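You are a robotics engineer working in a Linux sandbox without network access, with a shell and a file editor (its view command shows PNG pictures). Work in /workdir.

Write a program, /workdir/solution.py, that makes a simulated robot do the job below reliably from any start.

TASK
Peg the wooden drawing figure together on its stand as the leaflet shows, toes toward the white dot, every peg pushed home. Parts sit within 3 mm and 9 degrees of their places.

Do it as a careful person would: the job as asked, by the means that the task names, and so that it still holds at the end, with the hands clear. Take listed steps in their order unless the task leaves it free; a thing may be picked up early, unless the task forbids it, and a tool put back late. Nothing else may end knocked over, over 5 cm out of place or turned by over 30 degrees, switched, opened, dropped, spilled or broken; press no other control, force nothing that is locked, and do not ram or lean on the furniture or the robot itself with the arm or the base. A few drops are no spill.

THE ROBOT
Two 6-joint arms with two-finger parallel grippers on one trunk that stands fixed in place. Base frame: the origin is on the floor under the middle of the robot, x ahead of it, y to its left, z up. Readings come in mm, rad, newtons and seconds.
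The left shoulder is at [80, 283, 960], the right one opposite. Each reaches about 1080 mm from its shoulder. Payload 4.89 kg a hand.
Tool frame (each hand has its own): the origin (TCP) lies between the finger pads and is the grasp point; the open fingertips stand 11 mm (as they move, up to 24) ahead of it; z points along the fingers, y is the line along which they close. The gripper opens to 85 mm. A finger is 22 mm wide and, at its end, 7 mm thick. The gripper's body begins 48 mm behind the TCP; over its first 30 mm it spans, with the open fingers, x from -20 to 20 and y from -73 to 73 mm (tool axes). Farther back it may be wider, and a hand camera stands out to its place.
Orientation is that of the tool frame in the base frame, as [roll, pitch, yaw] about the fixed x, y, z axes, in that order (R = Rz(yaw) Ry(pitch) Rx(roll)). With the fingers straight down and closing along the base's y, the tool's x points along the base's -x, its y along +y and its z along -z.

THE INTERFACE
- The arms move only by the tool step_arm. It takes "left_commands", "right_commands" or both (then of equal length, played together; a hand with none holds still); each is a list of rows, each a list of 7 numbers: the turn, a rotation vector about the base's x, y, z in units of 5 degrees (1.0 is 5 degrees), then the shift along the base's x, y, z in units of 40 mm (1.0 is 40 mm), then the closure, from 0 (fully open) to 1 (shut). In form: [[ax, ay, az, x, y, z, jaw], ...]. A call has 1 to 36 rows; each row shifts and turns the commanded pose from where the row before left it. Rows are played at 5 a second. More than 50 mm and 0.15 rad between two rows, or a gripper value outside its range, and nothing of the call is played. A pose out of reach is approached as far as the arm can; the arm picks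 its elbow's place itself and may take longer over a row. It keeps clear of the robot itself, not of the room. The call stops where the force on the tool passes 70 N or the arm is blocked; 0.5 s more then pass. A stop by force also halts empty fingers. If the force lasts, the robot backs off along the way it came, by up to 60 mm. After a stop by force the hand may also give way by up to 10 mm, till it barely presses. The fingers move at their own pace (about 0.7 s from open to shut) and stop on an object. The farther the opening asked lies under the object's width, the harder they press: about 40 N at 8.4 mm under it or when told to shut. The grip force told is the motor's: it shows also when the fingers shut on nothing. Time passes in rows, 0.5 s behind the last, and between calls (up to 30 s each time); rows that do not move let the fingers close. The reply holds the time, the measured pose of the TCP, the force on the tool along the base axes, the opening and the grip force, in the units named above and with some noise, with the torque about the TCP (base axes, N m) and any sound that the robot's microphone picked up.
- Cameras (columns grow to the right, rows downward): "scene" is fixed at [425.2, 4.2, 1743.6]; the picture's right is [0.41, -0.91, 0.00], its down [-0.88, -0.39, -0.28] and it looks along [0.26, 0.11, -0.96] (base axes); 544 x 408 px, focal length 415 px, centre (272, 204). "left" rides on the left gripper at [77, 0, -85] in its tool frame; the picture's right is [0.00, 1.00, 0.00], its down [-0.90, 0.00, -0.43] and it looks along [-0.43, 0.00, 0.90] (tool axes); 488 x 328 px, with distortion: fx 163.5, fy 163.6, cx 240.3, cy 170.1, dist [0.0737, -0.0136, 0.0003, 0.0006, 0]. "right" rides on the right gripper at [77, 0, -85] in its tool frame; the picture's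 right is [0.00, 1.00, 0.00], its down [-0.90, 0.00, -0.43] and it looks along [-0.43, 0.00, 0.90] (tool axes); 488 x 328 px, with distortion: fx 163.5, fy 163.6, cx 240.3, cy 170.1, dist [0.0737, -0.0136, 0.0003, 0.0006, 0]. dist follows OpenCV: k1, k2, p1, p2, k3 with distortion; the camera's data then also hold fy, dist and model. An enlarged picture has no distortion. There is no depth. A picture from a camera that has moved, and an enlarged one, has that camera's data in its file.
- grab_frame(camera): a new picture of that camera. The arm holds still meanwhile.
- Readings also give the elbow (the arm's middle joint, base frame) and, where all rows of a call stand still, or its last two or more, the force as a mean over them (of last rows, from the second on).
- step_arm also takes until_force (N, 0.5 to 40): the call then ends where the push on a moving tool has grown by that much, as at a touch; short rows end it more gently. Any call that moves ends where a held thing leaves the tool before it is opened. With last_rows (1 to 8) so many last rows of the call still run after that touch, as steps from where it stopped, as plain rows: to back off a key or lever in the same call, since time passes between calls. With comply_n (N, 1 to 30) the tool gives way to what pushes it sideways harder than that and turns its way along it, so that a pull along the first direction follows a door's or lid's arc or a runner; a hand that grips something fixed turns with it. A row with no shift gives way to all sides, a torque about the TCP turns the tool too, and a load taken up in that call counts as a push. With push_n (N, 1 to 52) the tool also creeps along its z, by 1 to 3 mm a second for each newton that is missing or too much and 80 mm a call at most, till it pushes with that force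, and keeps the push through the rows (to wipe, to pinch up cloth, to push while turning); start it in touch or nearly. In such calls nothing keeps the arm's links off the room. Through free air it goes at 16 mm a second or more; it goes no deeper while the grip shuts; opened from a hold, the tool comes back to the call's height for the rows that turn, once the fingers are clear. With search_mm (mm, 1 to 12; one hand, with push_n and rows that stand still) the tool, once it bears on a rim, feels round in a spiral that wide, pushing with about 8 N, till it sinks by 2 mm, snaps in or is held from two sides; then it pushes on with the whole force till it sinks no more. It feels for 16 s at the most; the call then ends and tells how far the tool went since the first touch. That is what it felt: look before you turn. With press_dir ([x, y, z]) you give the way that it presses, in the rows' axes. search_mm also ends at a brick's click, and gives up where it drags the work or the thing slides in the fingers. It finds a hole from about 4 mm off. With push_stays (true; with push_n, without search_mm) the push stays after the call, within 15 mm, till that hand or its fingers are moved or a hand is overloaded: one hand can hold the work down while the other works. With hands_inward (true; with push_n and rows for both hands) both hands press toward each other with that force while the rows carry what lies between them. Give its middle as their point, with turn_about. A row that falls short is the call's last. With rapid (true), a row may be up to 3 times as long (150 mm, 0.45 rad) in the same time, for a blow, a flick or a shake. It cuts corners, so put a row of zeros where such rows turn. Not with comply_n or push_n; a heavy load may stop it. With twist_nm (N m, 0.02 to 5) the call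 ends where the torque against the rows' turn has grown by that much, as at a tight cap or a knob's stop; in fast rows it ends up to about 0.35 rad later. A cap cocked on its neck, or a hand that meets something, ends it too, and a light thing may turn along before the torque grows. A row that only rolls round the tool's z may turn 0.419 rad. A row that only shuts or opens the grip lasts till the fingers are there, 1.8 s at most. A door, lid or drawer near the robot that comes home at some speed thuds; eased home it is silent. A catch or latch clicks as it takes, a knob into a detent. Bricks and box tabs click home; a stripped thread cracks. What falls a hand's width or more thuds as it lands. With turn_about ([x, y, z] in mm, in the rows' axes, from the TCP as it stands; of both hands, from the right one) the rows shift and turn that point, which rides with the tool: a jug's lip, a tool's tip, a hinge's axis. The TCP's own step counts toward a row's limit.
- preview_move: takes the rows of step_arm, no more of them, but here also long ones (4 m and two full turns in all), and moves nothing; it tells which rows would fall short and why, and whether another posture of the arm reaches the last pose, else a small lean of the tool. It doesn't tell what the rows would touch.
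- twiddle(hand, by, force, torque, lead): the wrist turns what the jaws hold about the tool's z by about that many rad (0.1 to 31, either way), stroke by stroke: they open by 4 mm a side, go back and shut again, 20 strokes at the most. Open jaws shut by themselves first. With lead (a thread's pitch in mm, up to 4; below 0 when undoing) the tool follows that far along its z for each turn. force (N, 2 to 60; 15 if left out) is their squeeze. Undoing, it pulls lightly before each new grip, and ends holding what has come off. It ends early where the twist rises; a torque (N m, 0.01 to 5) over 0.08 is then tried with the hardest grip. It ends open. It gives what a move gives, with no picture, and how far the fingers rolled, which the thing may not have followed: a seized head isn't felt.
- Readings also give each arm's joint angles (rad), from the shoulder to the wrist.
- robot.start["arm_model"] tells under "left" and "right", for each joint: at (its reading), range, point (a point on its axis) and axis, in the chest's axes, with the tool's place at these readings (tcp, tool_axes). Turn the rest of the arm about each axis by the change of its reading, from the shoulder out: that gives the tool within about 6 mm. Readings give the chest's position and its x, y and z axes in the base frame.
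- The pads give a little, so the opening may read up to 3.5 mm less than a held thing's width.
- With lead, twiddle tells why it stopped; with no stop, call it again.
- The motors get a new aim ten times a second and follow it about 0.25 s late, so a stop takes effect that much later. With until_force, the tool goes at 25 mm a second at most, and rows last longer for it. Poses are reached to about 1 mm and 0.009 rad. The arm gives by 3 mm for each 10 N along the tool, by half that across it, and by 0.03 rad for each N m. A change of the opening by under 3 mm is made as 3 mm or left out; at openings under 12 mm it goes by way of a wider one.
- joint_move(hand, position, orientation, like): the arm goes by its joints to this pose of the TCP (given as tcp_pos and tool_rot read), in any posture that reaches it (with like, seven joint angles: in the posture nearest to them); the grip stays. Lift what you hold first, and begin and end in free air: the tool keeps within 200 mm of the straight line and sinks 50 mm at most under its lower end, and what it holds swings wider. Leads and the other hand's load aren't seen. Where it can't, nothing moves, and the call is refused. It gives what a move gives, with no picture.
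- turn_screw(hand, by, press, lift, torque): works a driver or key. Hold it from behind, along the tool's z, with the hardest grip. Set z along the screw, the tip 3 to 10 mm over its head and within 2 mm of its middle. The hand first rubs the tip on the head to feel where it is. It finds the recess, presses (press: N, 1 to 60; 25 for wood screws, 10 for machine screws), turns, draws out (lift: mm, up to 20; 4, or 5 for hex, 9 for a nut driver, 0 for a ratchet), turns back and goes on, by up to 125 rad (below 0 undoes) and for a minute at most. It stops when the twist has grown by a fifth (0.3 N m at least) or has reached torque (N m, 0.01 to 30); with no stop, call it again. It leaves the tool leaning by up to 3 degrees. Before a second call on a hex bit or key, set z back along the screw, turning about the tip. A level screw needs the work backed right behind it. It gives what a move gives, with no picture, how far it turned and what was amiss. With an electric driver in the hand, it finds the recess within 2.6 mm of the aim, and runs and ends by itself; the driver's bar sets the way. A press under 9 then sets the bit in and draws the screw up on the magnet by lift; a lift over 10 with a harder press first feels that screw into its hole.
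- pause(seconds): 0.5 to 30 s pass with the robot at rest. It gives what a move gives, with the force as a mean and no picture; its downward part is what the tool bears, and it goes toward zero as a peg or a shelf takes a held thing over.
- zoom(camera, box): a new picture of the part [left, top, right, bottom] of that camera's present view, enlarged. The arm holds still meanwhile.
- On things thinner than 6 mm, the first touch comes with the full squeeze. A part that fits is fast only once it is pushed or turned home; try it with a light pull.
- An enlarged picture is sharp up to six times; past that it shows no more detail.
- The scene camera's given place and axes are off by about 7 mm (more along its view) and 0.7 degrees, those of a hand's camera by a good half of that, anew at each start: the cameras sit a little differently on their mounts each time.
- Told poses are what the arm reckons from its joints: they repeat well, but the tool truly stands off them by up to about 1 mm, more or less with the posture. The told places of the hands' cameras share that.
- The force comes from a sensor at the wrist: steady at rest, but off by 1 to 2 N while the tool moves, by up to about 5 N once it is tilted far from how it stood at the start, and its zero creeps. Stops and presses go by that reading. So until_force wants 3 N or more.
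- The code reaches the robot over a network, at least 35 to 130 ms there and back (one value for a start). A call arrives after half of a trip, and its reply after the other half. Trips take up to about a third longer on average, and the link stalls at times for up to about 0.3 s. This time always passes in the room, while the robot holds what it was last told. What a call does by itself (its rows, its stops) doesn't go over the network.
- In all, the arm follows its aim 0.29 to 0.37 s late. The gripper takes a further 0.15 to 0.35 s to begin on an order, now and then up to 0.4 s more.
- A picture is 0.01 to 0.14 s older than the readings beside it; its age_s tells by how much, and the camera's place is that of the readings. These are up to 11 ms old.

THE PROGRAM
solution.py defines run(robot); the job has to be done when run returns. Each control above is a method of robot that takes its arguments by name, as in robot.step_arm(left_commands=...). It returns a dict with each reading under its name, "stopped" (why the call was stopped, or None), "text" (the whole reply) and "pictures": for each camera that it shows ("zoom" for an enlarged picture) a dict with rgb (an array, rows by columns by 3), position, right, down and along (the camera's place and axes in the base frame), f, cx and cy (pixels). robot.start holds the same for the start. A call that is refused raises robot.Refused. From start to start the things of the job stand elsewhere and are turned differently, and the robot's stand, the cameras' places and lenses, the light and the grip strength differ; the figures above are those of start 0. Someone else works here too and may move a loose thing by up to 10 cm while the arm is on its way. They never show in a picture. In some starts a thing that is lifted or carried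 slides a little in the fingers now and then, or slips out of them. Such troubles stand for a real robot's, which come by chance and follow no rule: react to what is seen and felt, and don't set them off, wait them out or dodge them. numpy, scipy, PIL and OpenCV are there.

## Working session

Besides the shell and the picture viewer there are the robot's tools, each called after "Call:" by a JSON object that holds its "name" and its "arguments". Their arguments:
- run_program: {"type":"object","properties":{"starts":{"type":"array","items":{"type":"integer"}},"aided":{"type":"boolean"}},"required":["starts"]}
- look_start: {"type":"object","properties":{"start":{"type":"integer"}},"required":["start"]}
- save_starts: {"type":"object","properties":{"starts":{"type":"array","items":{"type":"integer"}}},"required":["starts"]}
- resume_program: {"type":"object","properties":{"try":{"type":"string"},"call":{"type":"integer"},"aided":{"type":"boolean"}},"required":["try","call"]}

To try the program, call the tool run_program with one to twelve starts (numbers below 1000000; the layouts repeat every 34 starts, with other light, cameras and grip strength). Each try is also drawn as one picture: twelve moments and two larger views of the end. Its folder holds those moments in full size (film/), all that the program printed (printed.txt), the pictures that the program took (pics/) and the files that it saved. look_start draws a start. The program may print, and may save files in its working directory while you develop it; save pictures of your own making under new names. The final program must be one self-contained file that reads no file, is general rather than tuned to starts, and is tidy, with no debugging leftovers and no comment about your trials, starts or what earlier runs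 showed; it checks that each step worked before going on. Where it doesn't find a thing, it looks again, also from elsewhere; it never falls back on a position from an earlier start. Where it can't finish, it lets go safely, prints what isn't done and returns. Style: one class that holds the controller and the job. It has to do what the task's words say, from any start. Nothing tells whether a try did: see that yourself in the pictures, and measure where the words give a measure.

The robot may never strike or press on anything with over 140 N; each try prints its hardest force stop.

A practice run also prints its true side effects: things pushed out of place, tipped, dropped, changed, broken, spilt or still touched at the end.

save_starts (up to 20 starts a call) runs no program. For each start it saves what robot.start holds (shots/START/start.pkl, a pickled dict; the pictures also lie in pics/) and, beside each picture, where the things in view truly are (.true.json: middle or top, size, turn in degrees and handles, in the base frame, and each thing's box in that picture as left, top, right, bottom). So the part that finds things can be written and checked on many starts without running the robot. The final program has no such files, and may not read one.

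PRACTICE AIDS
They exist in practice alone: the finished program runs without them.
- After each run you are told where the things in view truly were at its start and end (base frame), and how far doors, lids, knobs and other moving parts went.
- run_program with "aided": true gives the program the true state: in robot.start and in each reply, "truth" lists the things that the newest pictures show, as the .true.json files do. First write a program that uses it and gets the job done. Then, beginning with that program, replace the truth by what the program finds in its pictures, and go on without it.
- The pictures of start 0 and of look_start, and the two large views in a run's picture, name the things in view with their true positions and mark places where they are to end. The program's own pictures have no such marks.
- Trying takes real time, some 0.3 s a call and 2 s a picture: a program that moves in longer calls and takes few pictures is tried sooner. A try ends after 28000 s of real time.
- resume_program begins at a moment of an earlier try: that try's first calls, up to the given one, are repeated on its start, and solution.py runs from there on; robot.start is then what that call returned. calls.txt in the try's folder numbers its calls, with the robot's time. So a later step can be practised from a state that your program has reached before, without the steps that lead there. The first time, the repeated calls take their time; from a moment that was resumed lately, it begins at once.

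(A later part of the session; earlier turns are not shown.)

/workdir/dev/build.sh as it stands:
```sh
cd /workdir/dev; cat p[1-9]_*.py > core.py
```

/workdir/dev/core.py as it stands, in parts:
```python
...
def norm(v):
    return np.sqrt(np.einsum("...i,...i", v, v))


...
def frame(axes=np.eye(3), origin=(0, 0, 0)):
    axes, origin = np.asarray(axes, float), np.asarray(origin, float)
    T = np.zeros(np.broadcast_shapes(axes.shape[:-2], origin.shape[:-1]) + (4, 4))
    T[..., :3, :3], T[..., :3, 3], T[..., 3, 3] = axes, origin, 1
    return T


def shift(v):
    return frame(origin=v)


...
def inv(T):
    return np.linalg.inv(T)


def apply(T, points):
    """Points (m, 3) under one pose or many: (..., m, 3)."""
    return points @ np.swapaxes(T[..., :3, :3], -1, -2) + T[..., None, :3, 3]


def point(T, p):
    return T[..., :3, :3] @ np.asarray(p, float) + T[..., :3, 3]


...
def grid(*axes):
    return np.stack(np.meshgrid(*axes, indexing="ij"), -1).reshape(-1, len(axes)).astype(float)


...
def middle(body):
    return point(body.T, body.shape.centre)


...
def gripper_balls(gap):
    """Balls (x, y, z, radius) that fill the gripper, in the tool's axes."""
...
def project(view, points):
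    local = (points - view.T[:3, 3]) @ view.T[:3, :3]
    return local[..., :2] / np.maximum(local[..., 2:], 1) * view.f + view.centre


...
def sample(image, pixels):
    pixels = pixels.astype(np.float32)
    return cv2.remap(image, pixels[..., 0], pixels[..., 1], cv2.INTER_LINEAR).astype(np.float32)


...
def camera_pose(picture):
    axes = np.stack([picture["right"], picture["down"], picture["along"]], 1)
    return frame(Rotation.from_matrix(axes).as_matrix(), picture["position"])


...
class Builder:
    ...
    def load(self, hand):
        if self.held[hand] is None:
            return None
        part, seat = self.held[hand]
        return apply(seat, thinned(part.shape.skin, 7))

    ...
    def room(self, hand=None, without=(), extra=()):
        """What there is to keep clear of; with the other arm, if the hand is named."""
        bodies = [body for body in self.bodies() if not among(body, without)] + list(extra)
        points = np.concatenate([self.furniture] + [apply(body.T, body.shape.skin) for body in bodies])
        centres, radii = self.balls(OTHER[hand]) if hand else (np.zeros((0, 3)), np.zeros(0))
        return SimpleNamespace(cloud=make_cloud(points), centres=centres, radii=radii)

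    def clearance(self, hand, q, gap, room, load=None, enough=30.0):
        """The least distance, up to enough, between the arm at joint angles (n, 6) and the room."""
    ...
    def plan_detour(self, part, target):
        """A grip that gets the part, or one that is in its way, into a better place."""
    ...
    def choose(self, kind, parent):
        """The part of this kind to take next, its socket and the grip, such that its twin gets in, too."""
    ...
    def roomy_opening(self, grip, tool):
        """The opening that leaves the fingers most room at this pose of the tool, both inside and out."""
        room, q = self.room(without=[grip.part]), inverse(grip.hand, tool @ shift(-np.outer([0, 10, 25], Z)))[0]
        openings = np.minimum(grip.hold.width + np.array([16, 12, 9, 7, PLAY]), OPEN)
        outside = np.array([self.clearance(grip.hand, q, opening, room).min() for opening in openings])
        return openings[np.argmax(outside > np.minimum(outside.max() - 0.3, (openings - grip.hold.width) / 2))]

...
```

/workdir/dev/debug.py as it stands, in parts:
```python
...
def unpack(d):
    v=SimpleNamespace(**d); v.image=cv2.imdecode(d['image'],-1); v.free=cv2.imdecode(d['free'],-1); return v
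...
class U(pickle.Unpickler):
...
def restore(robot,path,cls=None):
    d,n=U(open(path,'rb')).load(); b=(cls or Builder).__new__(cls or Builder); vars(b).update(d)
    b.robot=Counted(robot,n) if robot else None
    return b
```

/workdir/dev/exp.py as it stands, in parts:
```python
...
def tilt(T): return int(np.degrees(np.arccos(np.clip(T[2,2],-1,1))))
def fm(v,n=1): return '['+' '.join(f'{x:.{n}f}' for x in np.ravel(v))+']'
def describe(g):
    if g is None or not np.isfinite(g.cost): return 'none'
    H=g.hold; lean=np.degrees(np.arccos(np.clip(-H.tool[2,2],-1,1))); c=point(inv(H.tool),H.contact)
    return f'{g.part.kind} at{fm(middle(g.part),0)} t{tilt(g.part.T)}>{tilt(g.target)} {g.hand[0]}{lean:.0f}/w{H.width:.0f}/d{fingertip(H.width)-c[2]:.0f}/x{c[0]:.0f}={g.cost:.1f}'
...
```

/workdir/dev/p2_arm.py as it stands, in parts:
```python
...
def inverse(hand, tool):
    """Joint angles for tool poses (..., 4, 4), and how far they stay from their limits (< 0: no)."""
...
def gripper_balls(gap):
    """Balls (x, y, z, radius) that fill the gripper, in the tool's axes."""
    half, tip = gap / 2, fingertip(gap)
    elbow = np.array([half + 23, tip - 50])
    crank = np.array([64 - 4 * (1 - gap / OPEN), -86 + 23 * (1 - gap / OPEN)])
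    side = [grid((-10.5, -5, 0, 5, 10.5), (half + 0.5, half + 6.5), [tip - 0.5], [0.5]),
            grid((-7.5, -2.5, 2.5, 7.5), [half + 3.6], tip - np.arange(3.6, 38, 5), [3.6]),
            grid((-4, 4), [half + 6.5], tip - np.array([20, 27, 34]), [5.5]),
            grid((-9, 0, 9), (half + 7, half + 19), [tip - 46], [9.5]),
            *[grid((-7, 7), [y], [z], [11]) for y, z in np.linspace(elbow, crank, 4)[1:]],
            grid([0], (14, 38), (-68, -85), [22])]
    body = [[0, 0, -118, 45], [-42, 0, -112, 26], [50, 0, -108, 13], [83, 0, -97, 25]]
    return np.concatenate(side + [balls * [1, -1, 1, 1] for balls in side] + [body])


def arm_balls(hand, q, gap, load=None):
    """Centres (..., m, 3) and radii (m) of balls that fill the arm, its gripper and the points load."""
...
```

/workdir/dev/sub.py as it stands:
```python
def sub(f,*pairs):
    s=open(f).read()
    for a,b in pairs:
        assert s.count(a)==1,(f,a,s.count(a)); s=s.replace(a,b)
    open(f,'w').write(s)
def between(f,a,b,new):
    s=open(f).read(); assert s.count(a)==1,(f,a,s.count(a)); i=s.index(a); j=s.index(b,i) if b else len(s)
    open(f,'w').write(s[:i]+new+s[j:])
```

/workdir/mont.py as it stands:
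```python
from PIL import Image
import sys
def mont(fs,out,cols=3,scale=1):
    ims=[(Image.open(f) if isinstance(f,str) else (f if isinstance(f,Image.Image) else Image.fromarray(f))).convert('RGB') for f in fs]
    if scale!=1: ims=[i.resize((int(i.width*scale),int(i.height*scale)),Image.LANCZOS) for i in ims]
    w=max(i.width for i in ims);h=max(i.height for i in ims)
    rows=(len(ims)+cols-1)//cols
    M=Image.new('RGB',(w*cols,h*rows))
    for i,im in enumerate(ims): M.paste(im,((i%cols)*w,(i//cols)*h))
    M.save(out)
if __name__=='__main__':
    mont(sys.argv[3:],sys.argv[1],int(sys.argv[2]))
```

View /workdir/tmp.png

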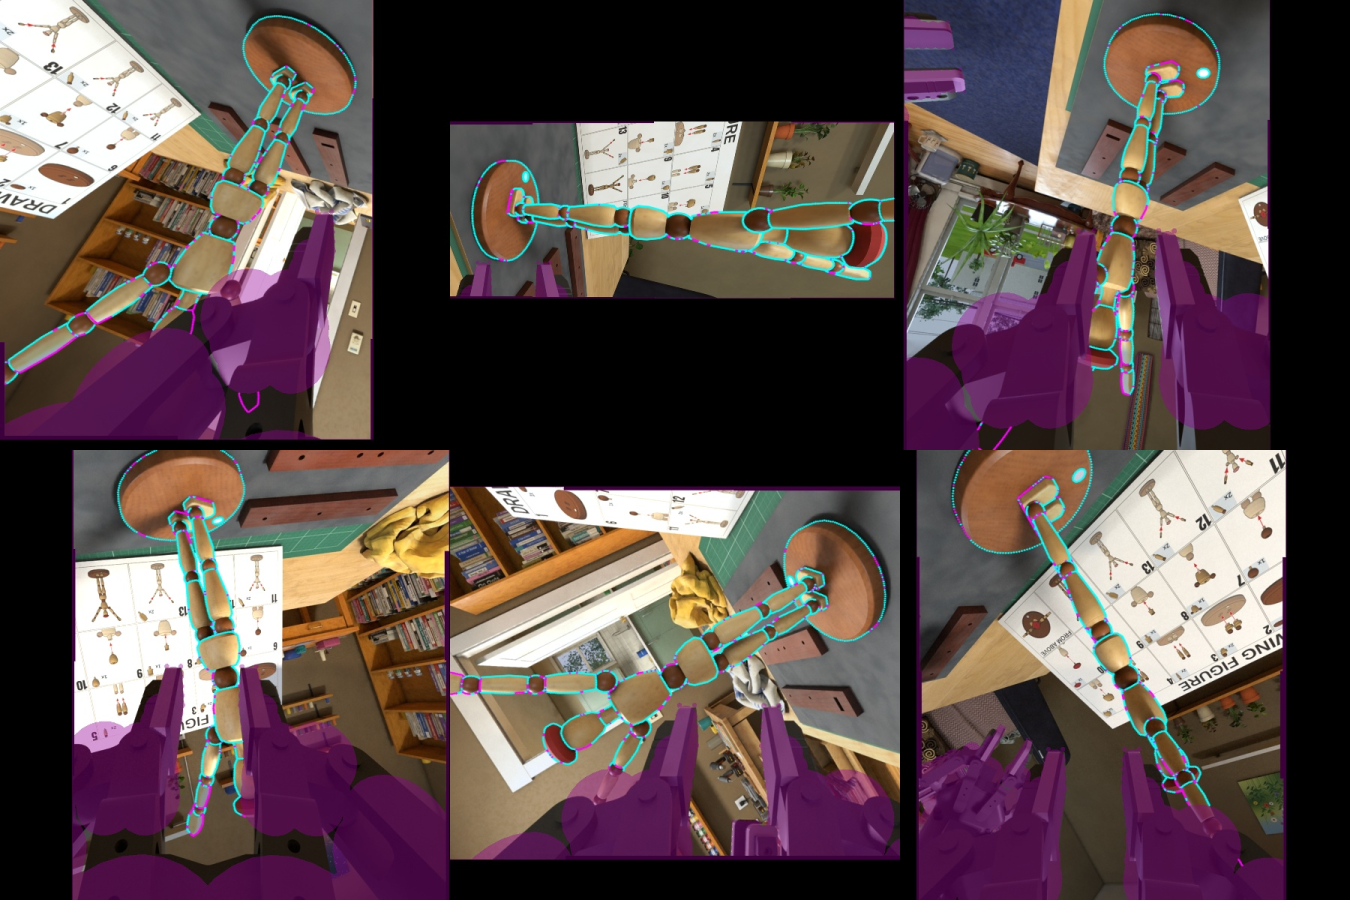

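```bash
cd /workdir/dev; python - <<'E'
from exp import *
views,fig,_=U(open('../runs/020_start7/dbg/1402_inspect.pkl','rb')).load()
v=unpack(views[0]); im=v.image.copy(); print(im.shape,v.f)
im=(255*(im/255.)**.5).astype(np.uint8)
e=cv2.Canny(v.free*255,50,100)>0; im[e]=(255,0,255)
h=im.shape[0]; cv2.imwrite('../tmp.png',cv2.resize(im[h//3:],None,fx=1.3,fy=1.3)[...,::-1])
import glob,re
for f in sorted(glob.glob('../runs/020_start6/dbg/*_sight.pkl'))[4:5]: print(f)
E
```

```text
(1242, 959, 3) 755.8
../runs/020_start6/dbg/0382_sight.pkl
```

View /workdir/tmp.png

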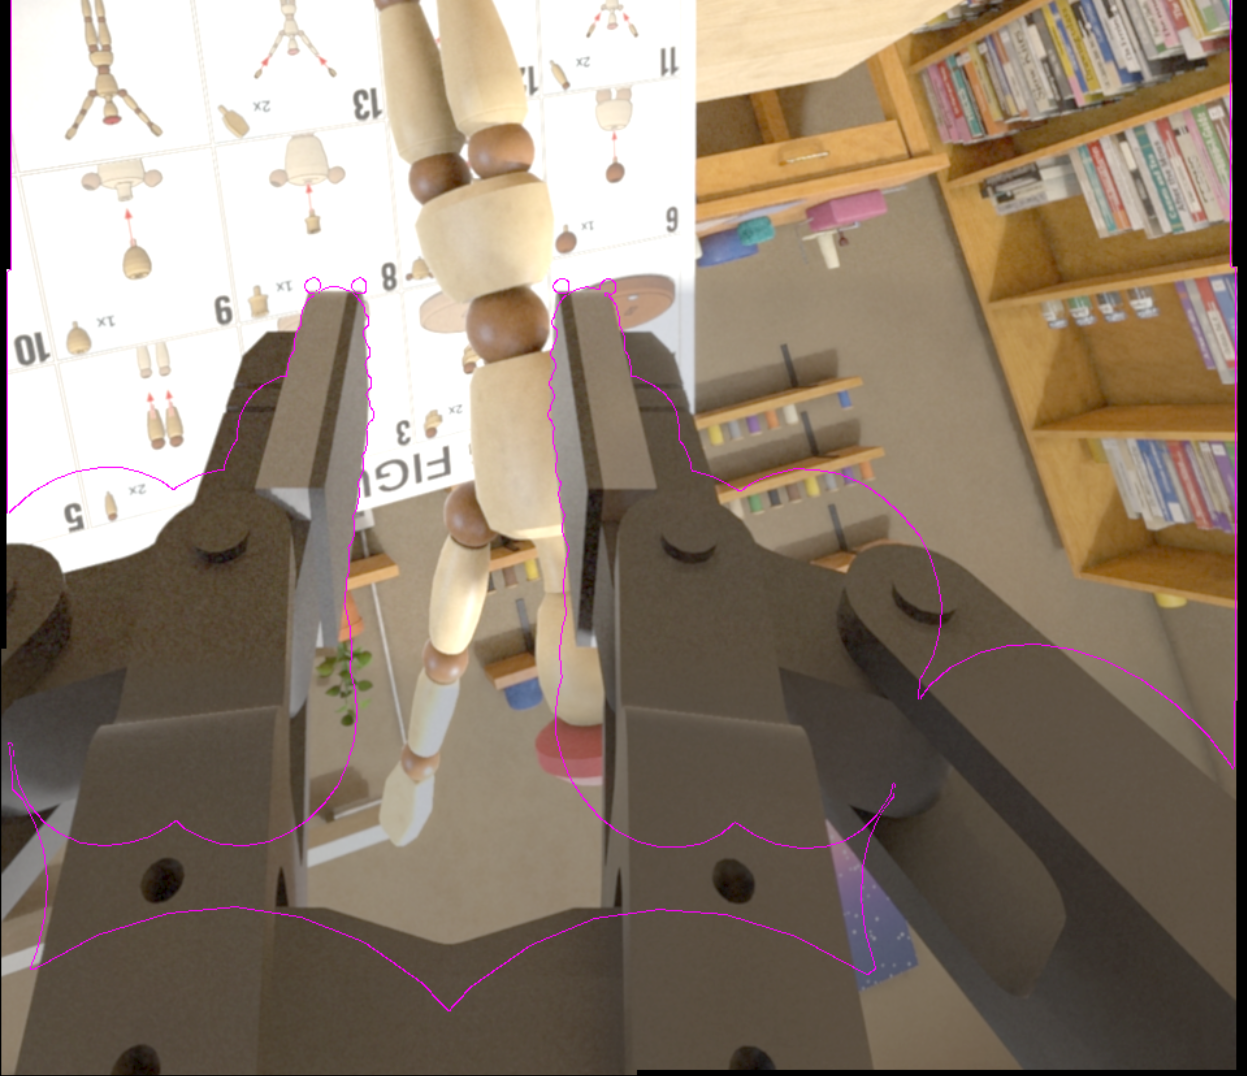

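```bash
cd /workdir/dev; python - <<'E'
import pickle,numpy as np
d=pickle.load(open('../runs/006_start1/shots.pkl','rb'))
print(type(d),len(d))
for k,s in enumerate(d):
    if 'grip' in str(s.get('tag')): print(k,{a:(b if np.size(b)<8 else np.shape(b)) for a,b in s.items() if a not in('right','down','along')})
E
```

```text
<class 'list'> 60
44 {'position': array([ 602.7, -162.3, 1038.2]), 'f': 496.3, 'cx': 229.0, 'cy': 248.6, 'age_s': 0.039, 'rgb': (327, 488, 3), 'tag': 'grip', 'hand': 'right', 'X': [680, 170, 1010], 'st': {'stopped': None, 'time': 261.5, 'left_tcp_pos': [680.2, 170.2, 979.8], 'left_tool_rot': [-3.141, -0.004, 1.572], 'left_force': [0.0, 0.3, -0.1], 'left_wrist_torque': [-0.07, 0.01, 0.0], 'left_finger_gap': 85.3, 'left_finger_force': 0.0, 'left_joint angles': [0.182, 0.445, 0.0, 1.442, 1.885, 1.573, -1.388], 'left_elbow': [239.1, 380.1, 1343.9], 'right_tcp_pos': [630.1, -59.8, 1080.2], 'right_tool_rot': [-3.136, 1.218, -1.825], 'right_force': [2.9, -0.5, -2.1], 'right_wrist_torque': [0.24, 0.06, 0.39], 'right_finger_gap': 85.3, 'right_finger_force': 0.1, 'right_joint angles': [0.012, 0.33, 0.0, 1.96, 2.923, 0.443, -0.888], 'right_elbow': [196.8, -411.0, 1362.0], 'chest position': [0.2, 0.1, 959.9], 'chest axes': [[1.0, 0.0, 0.0], [0.0, 1.0, 0.0], [0.0, 0.0, 1.0]], "right joints allow a turn about the tool's z of": [3.84, -2.094], "left joints allow a turn about the tool's z of": [1.571, -4.363], 'left_mean force': [-0.2, 0.39, -0.11], 'right_mean force': [2.69, -0.47, -2.06]}}
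45 {'position': array([ 602.7, -162.3, 1038.2]), 'f': 220.4, 'cx': 238.4, 'cy': 146.1, 'age_s': 0.046, 'rgb': (327, 488, 3), 'tag': 'gripwide', 'hand': 'right', 'X': [680, 170, 1100], 'st': {'stopped': None, 'time': 261.5, 'left_tcp_pos': [680.2, 170.2, 979.8], 'left_tool_rot': [-3.141, -0.004, 1.572], 'left_force': [0.0, 0.3, -0.1], 'left_wrist_torque': [-0.07, 0.01, 0.0], 'left_finger_gap': 85.3, 'left_finger_force': 0.0, 'left_joint angles': [0.182, 0.445, 0.0, 1.442, 1.885, 1.573, -1.388], 'left_elbow': [239.1, 380.1, 1343.9], 'right_tcp_pos': [630.1, -59.8, 1080.2], 'right_tool_rot': [-3.136, 1.218, -1.825], 'right_force': [2.9, -0.5, -2.1], 'right_wrist_torque': [0.24, 0.06, 0.39], 'right_finger_gap': 85.3, 'right_finger_force': 0.1, 'right_joint angles': [0.012, 0.33, 0.0, 1.96, 2.923, 0.443, -0.888], 'right_elbow': [196.8, -411.0, 1362.0], 'chest position': [0.2, 0.1, 959.9], 'chest axes': [[1.0, 0.0, 0.0], [0.0, 1.0, 0.0], [0.0, 0.0, 1.0]], "right joints allow a turn about the tool's z of": [3.84, -2.094], "left joints allow a turn about the tool's z of": [1.571, -4.363], 'left_mean force': [-0.2, 0.39, -0.11], 'right_mean force': [2.69, -0.47, -2.06]}}
47 {'position': array([ 602.7, -162.3, 1038.2]), 'f': 496.7, 'cx': 229.0, 'cy': 248.6, 'age_s': 0.039, 'rgb': (327, 488, 3), 'tag': 'grip', 'hand': 'right', 'X': [680, 170, 1010], 'st': {'stopped': None, 'time': 264.6, 'left_tcp_pos': [680.2, 170.2, 979.8], 'left_tool_rot': [-3.141, -0.004, 1.572], 'left_force': [-0.2, 0.3, -0.2], 'left_wrist_torque': [-0.07, -0.02, 0.0], 'left_finger_gap': 55.2, 'left_finger_force': 0.1, 'left_joint angles': [0.182, 0.445, 0.0, 1.442, 1.885, 1.573, -1.388], 'left_elbow': [239.1, 380.1, 1343.9], 'right_tcp_pos': [630.1, -59.8, 1080.1], 'right_tool_rot': [-3.136, 1.218, -1.825], 'right_force':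 [2.6, -0.2, -2.1], 'right_wrist_torque': [0.22, 0.06, 0.34], 'right_finger_gap': 85.3, 'right_finger_force': 0.1, 'right_joint angles': [0.012, 0.33, 0.0, 1.96, 2.923, 0.443, -0.888], 'right_elbow': [196.8, -411.0, 1362.0], 'chest position': [0.2, 0.1, 959.9], 'chest axes': [[1.0, 0.0, 0.0], [0.0, 1.0, 0.0], [0.0, 0.0, 1.0]], "right joints allow a turn about the tool's z of": [3.84, -2.094], "left joints allow a turn about the tool's z of": [1.571, -4.363], 'left_mean force': [-0.22, 0.42, -0.17], 'right_mean force': [2.67, -0.47, -2.05], 'taken': ''}}
48 {'position': array([ 602.7, -162.3, 1038.2]), 'f': 496.3, 'cx': 229.0, 'cy': 248.6, 'age_s': 0.02, 'rgb': (327, 488, 3), 'tag': 'grip', 'hand': 'right', 'X': [680, 170, 1010], 'st': {'stopped': None, 'time': 267.5, 'left_tcp_pos': [680.2, 170.2, 979.8], 'left_tool_rot': [-3.141, -0.002, 1.572], 'left_force': [-0.4, 0.5, -0.4], 'left_wrist_torque': [-0.09, -0.05, 0.0], 'left_finger_gap': 30.4, 'left_finger_force': 0.0, 'left_joint angles': [0.182, 0.445, 0.0, 1.442, 1.885, 1.573, -1.388], 'left_elbow': [239.1, 380.1, 1343.9], 'right_tcp_pos': [630.1, -59.8, 1080.2], 'right_tool_rot': [-3.136, 1.218, -1.825], 'right_force': [2.7, -0.4, -2.1], 'right_wrist_torque': [0.23, 0.06, 0.37], 'right_finger_gap': 85.3, 'right_finger_force': 0.1, 'right_joint angles': [0.012, 0.33, 0.0, 1.96, 2.923, 0.443, -0.888], 'right_elbow': [196.8, -411.0, 1362.0], 'chest position': [0.2, 0.1, 959.9], 'chest axes': [[1.0, 0.0, 0.0], [0.0, 1.0, 0.0], [0.0, 0.0, 1.0]], "right joints allow a turn about the tool's z of": [3.84, -2.094], "left joints allow a turn about the tool's z of": [1.571, -4.363], 'left_mean force': [-0.2, 0.43, -0.16], 'right_mean force': [2.69, -0.45, -2.08], 'taken': ''}}
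49 {'position': array([ 602.7, -162.3, 1038.2]), 'f': 496.3, 'cx': 229.0, 'cy': 248.6, 'age_s': 0.021, 'rgb': (327, 488, 3), 'tag': 'grip', 'hand': 'right', 'X': [680, 170, 1010], 'st': {'stopped': None, 'time': 270.4, 'left_tcp_pos': [680.2, 170.2, 979.8], 'left_tool_rot': [-3.141, -0.004, 1.572], 'left_force': [-0.4, 0.2, -0.3], 'left_wrist_torque': [-0.04, -0.05, 0.0], 'left_finger_gap': 15.3, 'left_finger_force': 0.0, 'left_joint angles': [0.182, 0.445, 0.0, 1.442, 1.885, 1.573, -1.388], 'left_elbow': [239.1, 380.1, 1343.9], 'right_tcp_pos': [630.1, -59.8, 1080.2], 'right_tool_rot': [-3.136, 1.218, -1.825], 'right_force': [2.5, -0.7, -2.1], 'right_wrist_torque': [0.25, 0.05, 0.35], 'right_finger_gap': 85.3, 'right_finger_force': 0.0, 'right_joint angles': [0.012, 0.33, 0.0, 1.96, 2.923, 0.443, -0.888], 'right_elbow': [196.8, -411.0, 1362.0], 'chest position': [0.2, 0.1, 959.9], 'chest axes': [[1.0, 0.0, 0.0], [0.0, 1.0, 0.0], [0.0, 0.0, 1.0]], "right joints allow a turn about the tool's z of": [3.84, -2.094], "left joints allow a turn about the tool's z of": [1.571, -4.363], 'left_mean force': [-0.22, 0.43, -0.17], 'right_mean force': [2.65, -0.52, -2.07], 'taken': ''}}
50 {'position': array([ 602.7, -162.3, 1038.2]), 'f': 220.4, 'cx': 238.4, 'cy': 146.1, 'age_s': 0.027, 'rgb': (327, 488, 3), 'tag': 'gripwide', 'hand': 'right', 'X': [680, 170, 1100], 'st': {'stopped': None, 'time': 270.4, 'left_tcp_pos': [680.2, 170.2, 979.8], 'left_tool_rot': [-3.141, -0.004, 1.572], 'left_force': [-0.4, 0.2, -0.3], 'left_wrist_torque': [-0.04, -0.05, 0.0], 'left_finger_gap': 15.3, 'left_finger_force': 0.0, 'left_joint angles': [0.182, 0.445, 0.0, 1.442, 1.885, 1.573, -1.388], 'left_elbow': [239.1, 380.1, 1343.9], 'right_tcp_pos': [630.1, -59.8, 1080.2], 'right_tool_rot': [-3.136, 1.218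, -1.825], 'right_force': [2.5, -0.7, -2.1], 'right_wrist_torque': [0.25, 0.05, 0.35], 'right_finger_gap': 85.3, 'right_finger_force': 0.0, 'right_joint angles': [0.012, 0.33, 0.0, 1.96, 2.923, 0.443, -0.888], 'right_elbow': [196.8, -411.0, 1362.0], 'chest position': [0.2, 0.1, 959.9], 'chest axes': [[1.0, 0.0, 0.0], [0.0, 1.0, 0.0], [0.0, 0.0, 1.0]], "right joints allow a turn about the tool's z of": [3.84, -2.094], "left joints allow a turn about the tool's z of": [1.571, -4.363], 'left_mean force': [-0.22, 0.43, -0.17], 'right_mean force': [2.65, -0.52, -2.07], 'taken': ''}}
52 {'position': array([ 602.7, -162.3, 1038.2]), 'f': 496.7, 'cx': 229.0, 'cy': 248.6, 'age_s': 0.035, 'rgb': (327, 488, 3), 'tag': 'grip', 'hand': 'right', 'X': [680, 170, 1010], 'st': {'stopped': None, 'time': 273.3, 'left_tcp_pos': [680.2, 170.2, 979.8], 'left_tool_rot': [-3.141, -0.004, 1.572], 'left_force': [-0.1, 0.4, -0.2], 'left_wrist_torque': [-0.07, -0.01, 0.0], 'left_finger_gap': 0.0, 'left_finger_force': 29.3, 'left_joint angles': [0.182, 0.445, 0.0, 1.442, 1.885, 1.573, -1.388], 'left_elbow': [239.1, 380.1, 1343.9], 'right_tcp_pos': [630.1, -59.8, 1080.1], 'right_tool_rot': [-3.136, 1.218, -1.825], 'right_force': [2.7, -0.7, -1.9], 'right_wrist_torque': [0.23, 0.07, 0.37], 'right_finger_gap': 85.3, 'right_finger_force': 0.0, 'right_joint angles': [0.012, 0.33, 0.0, 1.96, 2.923, 0.443, -0.888], 'right_elbow': [196.8, -411.0, 1362.0], 'chest position': [0.2, 0.1, 959.9], 'chest axes': [[1.0, 0.0, 0.0], [0.0, 1.0, 0.0], [0.0, 0.0, 1.0]], "right joints allow a turn about the tool's z of": [3.84, -2.094], "left joints allow a turn about the tool's z of": [1.571, -4.363], 'left_mean force': [-0.21, 0.4, -0.21], 'right_mean force': [2.69, -0.5, -2.03], 'taken': ''}}
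53 {'position': array([ 602.7, -162.3, 1038.2]), 'f': 496.3, 'cx': 229.0, 'cy': 248.6, 'age_s': 0.047, 'rgb': (327, 488, 3), 'tag': 'grip', 'hand': 'right', 'X': [680, 170, 1010], 'st': {'stopped': None, 'time': 280.5, 'left_tcp_pos': [680.2, 170.3, 979.7], 'left_tool_rot': [3.14, -0.004, 3.14], 'left_force': [0.2, 0.7, 0.3], 'left_wrist_torque': [-0.09, 0.04, 0.0], 'left_finger_gap': 84.8, 'left_finger_force': 0.1, 'left_joint angles': [0.182, 0.447, 0.0, 1.44, 1.881, 1.573, 0.18], 'left_elbow': [238.9, 380.0, 1343.0], 'right_tcp_pos': [630.1, -59.8, 1080.2], 'right_tool_rot': [-3.136, 1.218, -1.825], 'right_force': [2.6, -0.5, -2.1], 'right_wrist_torque': [0.24, 0.06, 0.35], 'right_finger_gap': 85.3, 'right_finger_force': 0.0, 'right_joint angles': [0.012, 0.33, 0.0, 1.96, 2.923, 0.443, -0.888], 'right_elbow': [196.8, -411.0, 1362.0], 'chest position': [0.2, 0.1, 959.9], 'chest axes': [[1.0, 0.0, 0.0], [0.0, 1.0, 0.0], [0.0, 0.0, 1.0]], "right joints allow a turn about the tool's z of": [3.84, -2.094], "left joints allow a turn about the tool's z of": [3.142, -2.793], 'left_mean force': [0.16, 0.54, 0.28], 'right_mean force': [2.71, -0.49, -2.2], 'taken': ''}}
54 {'position': array([ 602.7, -162.3, 1038.2]), 'f': 220.4, 'cx': 238.4, 'cy': 146.1, 'age_s': 0.043, 'rgb': (327, 488, 3), 'tag': 'gripwide', 'hand': 'right', 'X': [680, 170, 1100], 'st': {'stopped': None, 'time': 280.5, 'left_tcp_pos': [680.2, 170.3, 979.7], 'left_tool_rot': [3.14, -0.004, 3.14], 'left_force': [0.2, 0.7, 0.3], 'left_wrist_torque': [-0.09, 0.04, 0.0], 'left_finger_gap': 84.8, 'left_finger_force': 0.1, 'left_joint angles': [0.182, 0.447, 0.0, 1.44, 1.881, 1.573, 0.18], 'left_elbow': [238.9, 380.0, 1343.0], 'right_tcp_pos': [630.1, -59.8, 1080.2], 'right_tool_rot': [-3.136, 1.218, -1.825], 'right_force':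 [2.6, -0.5, -2.1], 'right_wrist_torque': [0.24, 0.06, 0.35], 'right_finger_gap': 85.3, 'right_finger_force': 0.0, 'right_joint angles': [0.012, 0.33, 0.0, 1.96, 2.923, 0.443, -0.888], 'right_elbow': [196.8, -411.0, 1362.0], 'chest position': [0.2, 0.1, 959.9], 'chest axes': [[1.0, 0.0, 0.0], [0.0, 1.0, 0.0], [0.0, 0.0, 1.0]], "right joints allow a turn about the tool's z of": [3.84, -2.094], "left joints allow a turn about the tool's z of": [3.142, -2.793], 'left_mean force': [0.16, 0.54, 0.28], 'right_mean force': [2.71, -0.49, -2.2], 'taken': ''}}
56 {'position': array([ 602.7, -162.3, 1038.2]), 'f': 496.3, 'cx': 229.0, 'cy': 248.6, 'age_s': 0.05, 'rgb': (327, 488, 3), 'tag': 'grip', 'hand': 'right', 'X': [680, 170, 1010], 'st': {'stopped': None, 'time': 283.8, 'left_tcp_pos': [680.2, 170.3, 979.7], 'left_tool_rot': [3.14, -0.004, 3.14], 'left_force': [0.2, 0.5, 0.1], 'left_wrist_torque': [-0.07, 0.03, -0.01], 'left_finger_gap': 15.5, 'left_finger_force': 0.2, 'left_joint angles': [0.182, 0.447, 0.0, 1.44, 1.881, 1.573, 0.18], 'left_elbow': [238.9, 380.0, 1343.0], 'right_tcp_pos': [630.1, -59.8, 1080.2], 'right_tool_rot': [-3.136, 1.218, -1.825], 'right_force': [2.8, -0.5, -2.1], 'right_wrist_torque': [0.24, 0.06, 0.38], 'right_finger_gap': 85.3, 'right_finger_force': 0.0, 'right_joint angles': [0.012, 0.33, 0.0, 1.96, 2.923, 0.443, -0.888], 'right_elbow': [196.8, -411.0, 1362.0], 'chest position': [0.2, 0.1, 959.9], 'chest axes': [[1.0, 0.0, 0.0], [0.0, 1.0, 0.0], [0.0, 0.0, 1.0]], "right joints allow a turn about the tool's z of": [3.84, -2.094], "left joints allow a turn about the tool's z of": [3.142, -2.793], 'left_mean force': [0.16, 0.57, 0.25], 'right_mean force': [2.71, -0.48, -2.19], 'taken': ''}}
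57 {'position': array([ 602.7, -162.3, 1038.2]), 'f': 220.4, 'cx': 238.4, 'cy': 146.1, 'age_s': 0.023, 'rgb': (327, 488, 3), 'tag': 'gripwide', 'hand': 'right', 'X': [680, 170, 1100], 'st': {'stopped': None, 'time': 283.8, 'left_tcp_pos': [680.2, 170.3, 979.7], 'left_tool_rot': [3.14, -0.004, 3.14], 'left_force': [0.2, 0.5, 0.1], 'left_wrist_torque': [-0.07, 0.03, -0.01], 'left_finger_gap': 15.5, 'left_finger_force': 0.2, 'left_joint angles': [0.182, 0.447, 0.0, 1.44, 1.881, 1.573, 0.18], 'left_elbow': [238.9, 380.0, 1343.0], 'right_tcp_pos': [630.1, -59.8, 1080.2], 'right_tool_rot': [-3.136, 1.218, -1.825], 'right_force': [2.8, -0.5, -2.1], 'right_wrist_torque': [0.24, 0.06, 0.38], 'right_finger_gap': 85.3, 'right_finger_force': 0.0, 'right_joint angles': [0.012, 0.33, 0.0, 1.96, 2.923, 0.443, -0.888], 'right_elbow': [196.8, -411.0, 1362.0], 'chest position': [0.2, 0.1, 959.9], 'chest axes': [[1.0, 0.0, 0.0], [0.0, 1.0, 0.0], [0.0, 0.0, 1.0]], "right joints allow a turn about the tool's z of": [3.84, -2.094], "left joints allow a turn about the tool's z of": [3.142, -2.793], 'left_mean force': [0.16, 0.57, 0.25], 'right_mean force': [2.71, -0.48, -2.19], 'taken': ''}}
```

```bash
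cd /workdir/dev; cat > t_grip.py <<'E'
from exp import *
d=pickle.load(open('../runs/006_start1/shots.pkl','rb')); ims=[]
for k in (44,48,49,53):
    s=d[k]; st=s['st']; tool=frame(Rotation.from_euler('xyz',st['left_tool_rot']).as_matrix(),st['left_tcp_pos']); gap=min(st['left_finger_gap'],OPEN)
    C=camera_pose(s); v=SimpleNamespace(T=C,f=s['f'],centre=np.array([s['cx'],s['cy']])-.5)
    u=X if k==53 else Y; S=3.6
    g=grid(np.arange(-110,35,1/S),np.arange(-80,80,1/S)); P3=g[:,:1]*Z+g[:,1:]*u
    n=len(np.arange(-110,35,1/S)); px=project(v,apply(tool,P3)).reshape(n,-1,2)
    im=(255*(sample(s['rgb'],px)/255)**.55).astype(np.uint8)
    m=np.zeros(im.shape[:2],np.uint8)
    for b in gripper_balls(gap):
        if b[2]>-100 and b[0]<45: cv2.circle(m,(int((b[:3]@u+80)*S*16),int((b[2]+110)*S*16)),int(b[3]*S*16),255,-1,cv2.LINE_AA,4)
    im[cv2.Canny(m,50,100)>0]=(255,0,255); ims.append(im)
cv2.imwrite('../tmp.png',np.concatenate([np.concatenate(ims[:2],1),np.concatenate(ims[2:],1)])[...,::-1])
E
python t_grip.py
```

```text
(no output)
```

View /workdir/tmp.png

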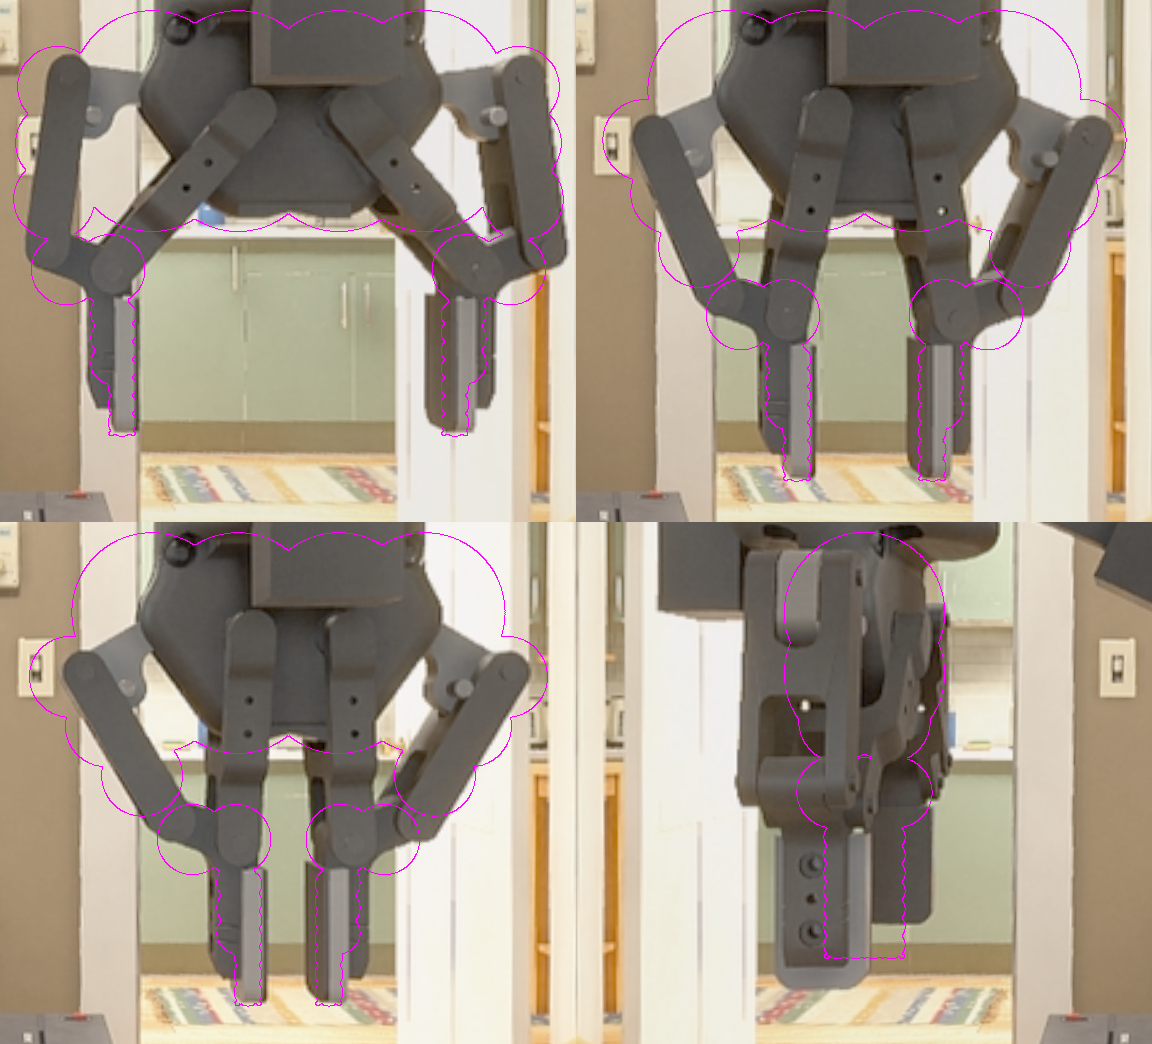

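```bash
cd /workdir; grep -a -n "GRIP\|DETOUR\|SETB\|miss" runs/020_start6/log.txt | sed -n 1,14p | cut -c1-150; grep -a forearm runs/020_start6/truth.log | head -5; awk '$1>=680 && $1<=700' runs/020_start6/calls.log | cut -c1-150; ls runs/020_start6/ck_*.pkl | tr '\n' ' ' | sed 's/runs.020_start6.//g'
```

```text
1:167 t170 GRIP foot at[880 275 753] t0>0 l0/w15/d5/x-0=3.7
22:325 t329   SETBACK the foot does not go into its hole
25:343 t369 GRIP foot at[690 98 753] t0>0 l0/w33/d6/x-0=3.1
34:407 t460 GRIP foot at[681 29 752] t1>0 l0/w33/d6/x-0=3.1
42:471 t561 GRIP shin at[926 -213 778] t0>0 r30/w16/d17/x-1=0.9
44:486 t593   SETBACK the right arm was stopped on its way: stopped in row 17 (right hand): the held thing left 
48:572 t671 GRIP shin at[734 412 778] t0>0 l0/w16/d17/x-0=0.8
54:628 t744 GRIP shin at[842 28 745] t86>0 l75/w15/d4/x7=6.1
55:630 t753   SETBACK the right arm fell short of its goal
56:630 t753 GRIP shin at[842 28 745] t86>0 l75/w15/d4/x7=6.1
62:682 t817 GRIP none
63:682 t817 DETOUR thigh at[890 411 748] t85>88 l90/w70/d5/x-6=7.3
67:712 t871 GRIP thigh at[721 69 748] t85>0 r75/w21/d4/x3=1.9
73:762 t937 GRIP none
1 NEW wooden forearm [894.0, 459.0, 760.0]
693 wooden forearm [894.0, 459.0, 760.0] -> [907.0, 489.0, 744.0] tilt 88 yaw 154.0
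694 wooden forearm [907.0, 489.0, 744.0] -> [893.0, 492.0, 738.0] tilt 98 yaw -32.0
1424 wooden forearm [893.0, 492.0, 738.0] -> [892.0, 493.0, 758.0] tilt 98 yaw -30.0
1425 NEW wooden forearm [857.0, 251.0, 910.0]
683 step_arm {'right_commands': 23} 828.4 None
684 step_arm {'left_commands': 15} 833.2 None
685 step_arm {'left_commands': 3} 835.5 None
686 step_arm {'left_commands': 1} 837.0 None
687 pause {'seconds': 0.5} 838.1 None
690 step_arm {'left_commands': 1} 839.4 None
691 step_arm {'left_commands': 1} 840.4 None
692 step_arm {'left_commands': 1} 841.3 None
693 step_arm {'left_commands': 9, 'until_force': 5} 844.0 None
694 step_arm {'left_commands': 1} 845.0 None
695 step_arm {'left_commands': 1} 846.0 None
696 step_arm {'left_commands': 1} 846.9 None
697 step_arm {'left_commands': 1} 848.9 None
698 pause {'seconds': 0.5} 850.0 None
699 step_arm {'left_commands': 5} 851.8 None
700 step_arm {'left_commands': 30} 859.3 None
ck_1022.pkl ck_1077.pkl ck_1138.pkl ck_1190.pkl ck_1241.pkl ck_1294.pkl ck_1303.pkl ck_1407.pkl ck_1469.pkl ck_1545.pkl ck_1606.pkl ck_1643.pkl ck_167.pkl ck_325.pkl ck_343.pkl ck_407.pkl ck_471.pkl ck_486.pkl ck_488.pkl ck_512.pkl ck_628.pkl ck_630.pkl ck_682.pkl ck_712.pkl ck_762.pkl ck_792.pkl ck_842.pkl ck_903.pkl ck_955.pkl 
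```

```bash
cd /workdir/dev; python - <<'E'
from sub import *
sub('p2_arm.py',("""            grid((-4, 4), [half + 6.5], tip - np.array([20, 27, 34]), [5.5]),
            grid((-9, 0, 9), (half + 7, half + 19), [tip - 46], [9.5]),
""","""            grid((-4.5, 0, 4.5), [half + 9.2], [tip - 9.7], [3.1]),
            grid((-3, 3), [half + 8.2], tip - np.array([15, 21, 27, 33]), [5.4]),
            grid((-9, 0, 9), (half + 7, half + 21), [tip - 47], [9.5]),
            grid((-9, 9), [0.6 * half + 8], [tip - 60], [10.5]),
"""))
E
cat > t_knock.py <<'E'
from exp import *
b=restore(None,'../runs/020_start6/ck_682.pkl')
print([(p.kind,fm(middle(p),0),tilt(p.T)) for p in b.loose if norm(middle(p)[:2]-[890,420])<120])
g=b.choose('thigh','shin'); d=b.plan_detour(g.part,g.site); print(describe(d))
tool=d.source@d.hold.tool; print(fm(tool[:3,:3].T,2),fm(tool[:3,3]))
d.part.T=d.source; op=b.roomy_opening(d,tool); print('opening',op)
fa=[p for p in b.loose if p.kind=='forearm' and norm(middle(p)[:2]-[894,459])<20][0]
for back in (50,30,20,10,0):
    T=tool@shift(-back*Z); q=inverse(d.hand,T)[0]; c,r=arm_balls(d.hand,q,op); pts=apply(fa.T,fa.shape.skin)
    D=norm(pts[:,None]-c)-r; i,j=np.unravel_index(D.argmin(),D.shape)
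    print(back,round(D.min(),1),fm(point(inv(T),pts[i])),b.clearance(d.hand,q[None],op,b.room(without=[d.part])))
E
echo OLD; python t_knock.py; sh build.sh; echo NEW; python t_knock.py; python t_grip.py
```

```text
OLD
[('forearm', '[893 460 763]', 0), ('thigh', '[890 411 748]', 85)]
thigh at[890 411 748] t85>88 l90/w70/d5/x-6=7.3
[-1.00 0.05 -0.00 0.05 1.00 0.07 0.00 0.07 -1.00] [882.3 405.2 760.9]
opening 75.0
50 19.8 [-9.1 51.7 32.8] [19.83]
30 6.4 [-9.3 50.4 16.3] [6.37]
20 5.7 [-8.1 50.3 6.7] [5.66]
10 1.8 [-6.3 50.9 -5.0] [1.77]
0 1.6 [-6.4 50.3 -3.2] [1.6]
NEW
[('forearm', '[893 460 763]', 0), ('thigh', '[890 411 748]', 85)]
forearm at[893 460 763] t0>0 l0/w12/d16/x0=1.4
[0.06 1.00 -0.00 1.00 -0.06 0.00 0.00 -0.00 -1.00] [893.3 459.7 771.5]
opening 24.308982559999997
50 17.7 [0.9 4.7 39.6] [30.]
30 6.3 [0.0 5.8 23.6] [25.66]
20 6.7 [1.1 5.8 13.2] [18.02]
10 6.0 [-0.0 6.2 23.6] [12.45]
0 6.4 [-1.2 -6.1 13.1] [7.74]
```

```bash
cd /workdir; for s in 1 3 6 7 9 17; do echo == $s; grep -a -B2 " miss\|SETB" runs/020_start$s/log.txt | grep -av "^--" | cut -c1-140; done | head -90
```

```text
== 1
564 t667 GRIP waist at[914 -300 757] t1>0 r0/w23/d5/x-0=1.5
570 t680   look 0.95 [0.9 -0.1 0.0 0.0 0.0 0.2]
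577 t690   miss None 0.0 22.89
579 t694   SETBACK the right hand did not get hold of the waist
== 3
274 t304 GRIP foot at[663 135 754] t0>0 l45/w33/d4/x-2=4.0
280 t316   look 0.94 [-0.2 -0.7 0.1 -0.1 -0.1 0.0]
286 t325   miss None 0.0 33.0
288 t329   SETBACK the left hand did not get hold of the foot
725 t924   look 0.66 [-0.1 0.4 -0.0 0.5 -0.0 -1.5]
738 t949   held 0.65 [-0.6 40.4 -0.0 -7.2 0.1 1.4] gap 20.5
738 t949   SETBACK the waist has slid too far in the fingers
== 6
316 t322   depth [0.0 -0.2 -1.3 -0.6 -0.3 0.9] stopped in row 2  [0.8 -0.7 -0.3]
324 t326   depth [-0.1 -0.4 -1.6 -0.7 -0.2 0.9] stopped in row 2  [0.8 -1.7 -0.7]
325 t329   SETBACK the foot does not go into its hole
471 t561 GRIP shin at[926 -213 778] t0>0 r30/w16/d17/x-1=0.9
477 t577   look 0.81 [-0.1 -0.1 -0.0 -0.9 -0.1 0.2]
486 t593   SETBACK the right arm was stopped on its way: stopped in row 17 (right hand): the held thing left 
628 t744   seat [0.2 0.6 -0.0 -0.1 0.4 -0.4] 0.93
628 t744 GRIP shin at[842 28 745] t86>0 l75/w15/d4/x7=6.1
630 t753   SETBACK the right arm fell short of its goal
1294 t1672 GRIP forearm at[893 460 763] t0>31 l0/w12/d10/x-0=1.4
1303 t1706   look 0.11 [-0.2 -0.8 -0.0 -0.4 0.1 -0.4]
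1303 t1706   SETBACK the forearm is not where it was
== 7
355 t328 DETOUR foot at[588 107 737] t90>0 l60/w33/d3/x5=8.4
361 t370   look 0.86 [-0.0 -0.0 0.8 -0.1 -0.2 0.1]
370 t381   miss None 0.0 33.0
372 t386   SETBACK the left hand did not get hold of the foot
== 9
1223 t1523 GRIP hand at[690 385 761] t0>33 l0/w8/d8/x0=1.4
1230 t1539   look 0.91 [0.1 -0.9 -0.1 0.2 0.0 0.0]
1242 t1570   SETBACK the left arm was stopped on its way: stopped in row 36 (left hand): the held thing left th
== 17
177 t154 GRIP foot at[972 15 753] t0>0 l30/w15/d5/x7=4.4
183 t198   look 0.01 [-0.0 0.0 0.0 0.0 -0.1 0.1]
183 t198   SETBACK the foot is not where it was
910 t1021   look 0.91 [0.1 0.0 0.1 0.1 -0.4 -0.2]
923 t1043   held 0.63 [-0.2 -4.8 0.0 -5.8 -0.0 1.1] gap 13.7
923 t1043   SETBACK the upper arm has slid too far in the fingers
```

```bash
cd /workdir; grep -a waist runs/020_start1/truth.log | head -4; awk '$1>=570 && $1<=579' runs/020_start1/calls.log | cut -c1-150; grep -a foot runs/020_start3/truth.log | head -5; awk '$1>=280 && $1<=288' runs/020_start3/calls.log | cut -c1-150;  grep -a foot runs/020_start7/truth.log | head -12 | tail -8; awk '$1>=361 && $1<=372' runs/020_start7/calls.log | cut -c1-150; ls runs/020_start1/dbg | grep "^05[67]"; ls runs/020_start3/dbg | grep "^028\|^07[23]"; ls runs/020_start7/dbg | grep "^036"; sed -n '/^564 /,/^7[0-9][0-9] /p' runs/020_start1/log.txt | head -12 | cut -c1-140
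```

```text
1 NEW waist ball [913.0, -300.0, 752.0]
574 waist ball [913.0, -300.0, 752.0] -> [852.0, -340.0, 738.0] tilt 63 yaw 43.0
650 waist ball [852.0, -340.0, 738.0] -> [852.0, -340.0, 758.0] tilt 63 yaw 43.0
651 waist ball [852.0, -340.0, 758.0] -> [743.0, -78.0, 841.0] tilt 36 yaw 161.0
571 step_arm {'right_commands': 1} 681.0 None
572 step_arm {'right_commands': 1} 682.2 None
573 step_arm {'right_commands': 1} 683.2 None
574 step_arm {'right_commands': 9, 'until_force': 5} 686.0 None
575 step_arm {'right_commands': 1} 687.0 None
576 step_arm {'right_commands': 1} 688.6 None
577 pause {'seconds': 0.5} 689.7 None
578 step_arm {'right_commands': 1} 691.4 None
579 step_arm {'right_commands': 7} 693.5 None
1 NEW wooden foot [738.0, 31.0, 753.0]
1 NEW wooden foot [660.0, 135.0, 753.0]
198 wooden foot [738.0, 31.0, 753.0] -> [738.0, 31.0, 773.0] tilt 1 yaw 160.0
199 wooden foot [738.0, 31.0, 773.0] -> [815.0, 25.0, 790.0] tilt 19 yaw -90.0
200 wooden foot [815.0, 25.0, 790.0] -> [898.0, 20.0, 808.0] tilt 1 yaw 18.0
281 step_arm {'left_commands': 1} 317.4 None
282 step_arm {'left_commands': 9, 'until_force': 5} 320.2 None
283 step_arm {'left_commands': 1} 321.1 None
284 step_arm {'left_commands': 1} 322.1 None
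285 step_arm {'left_commands': 1} 323.9 None
286 pause {'seconds': 0.5} 325.0 None
287 step_arm {'left_commands': 1} 326.7 None
288 step_arm {'left_commands': 7} 328.9 None
314 wooden foot [832.0, 166.0, 807.0] -> [833.0, 166.0, 781.0] tilt 1 yaw 148.0
325 wooden foot [833.0, 166.0, 781.0] -> [832.0, 166.0, 775.0] tilt 0 yaw 148.0
330 wooden foot [832.0, 166.0, 775.0] -> [831.0, 168.0, 777.0] tilt 13 yaw 148.0
331 wooden foot [831.0, 168.0, 777.0] -> [830.0, 166.0, 768.0] tilt 0 yaw 148.0
339 wooden foot [830.0, 166.0, 768.0] -> [830.0, 166.0, 763.0] tilt 0 yaw 148.0
369 wooden foot [589.0, 110.0, 738.0] -> [595.0, 115.0, 739.0] tilt 92 yaw 62.0
436 wooden foot [595.0, 115.0, 739.0] -> [595.0, 116.0, 758.0] tilt 90 yaw 83.0
437 wooden foot [595.0, 116.0, 758.0] -> [621.0, 107.0, 780.0] tilt 55 yaw 52.0
362 step_arm {'left_commands': 1} 371.4 None
363 step_arm {'left_commands': 1} 372.3 None
364 step_arm {'left_commands': 1} 373.2 None
365 step_arm {'left_commands': 9, 'until_force': 5} 375.9 None
366 step_arm {'left_commands': 1} 376.8 None
367 step_arm {'left_commands': 1} 377.7 None
368 step_arm {'left_commands': 1} 378.6 None
369 step_arm {'left_commands': 1} 380.3 None
370 pause {'seconds': 0.5} 381.4 None
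371 step_arm {'left_commands': 1} 384.0 None
372 step_arm {'left_commands': 6} 385.9 None
0564_seat.jpg
0564_seat.pkl
0570_look.jpg
0280_look.jpg
0725_look.jpg
0738_held.jpg
0361_look.jpg
564 t667   seat [-0.0 0.8 0.7 -0.3 0.1 -0.0] 0.96
564 t667 GRIP waist at[914 -300 757] t1>0 r0/w23/d5/x-0=1.5
570 t680   look 0.95 [0.9 -0.1 0.0 0.0 0.0 0.2]
577 t690   miss None 0.0 22.89
579 t694   SETBACK the right hand did not get hold of the waist
636 t730 GRIP waist at[848 -341 741] t63>0 r60/w23/d3/x-7=3.7
640 t741   look 0.94 [-0.1 0.2 -0.0 0.2 -0.1 -0.0]
655 t769   held 0.85 [0.2 -0.2 -0.1 -0.3 0.5 -0.1] gap 21.6
666 t778   sight [0.6 -0.2 0.5 -0.3 0.1 17.6] [68 72 47 62] [42 45 134 146]
675 t785   depth [-0.3 0.1 0.2 0.2 -0.1 0.1] stopped in row 9  [1.3 -0.1 1.1]
683 t791   seat [-0.1 0.1 0.2 0.1 -0.0 0.2] 0.9
683 t791 GRIP chest at[880 -107 776] t0>0 l53/w29/d19/x1=1.1
```

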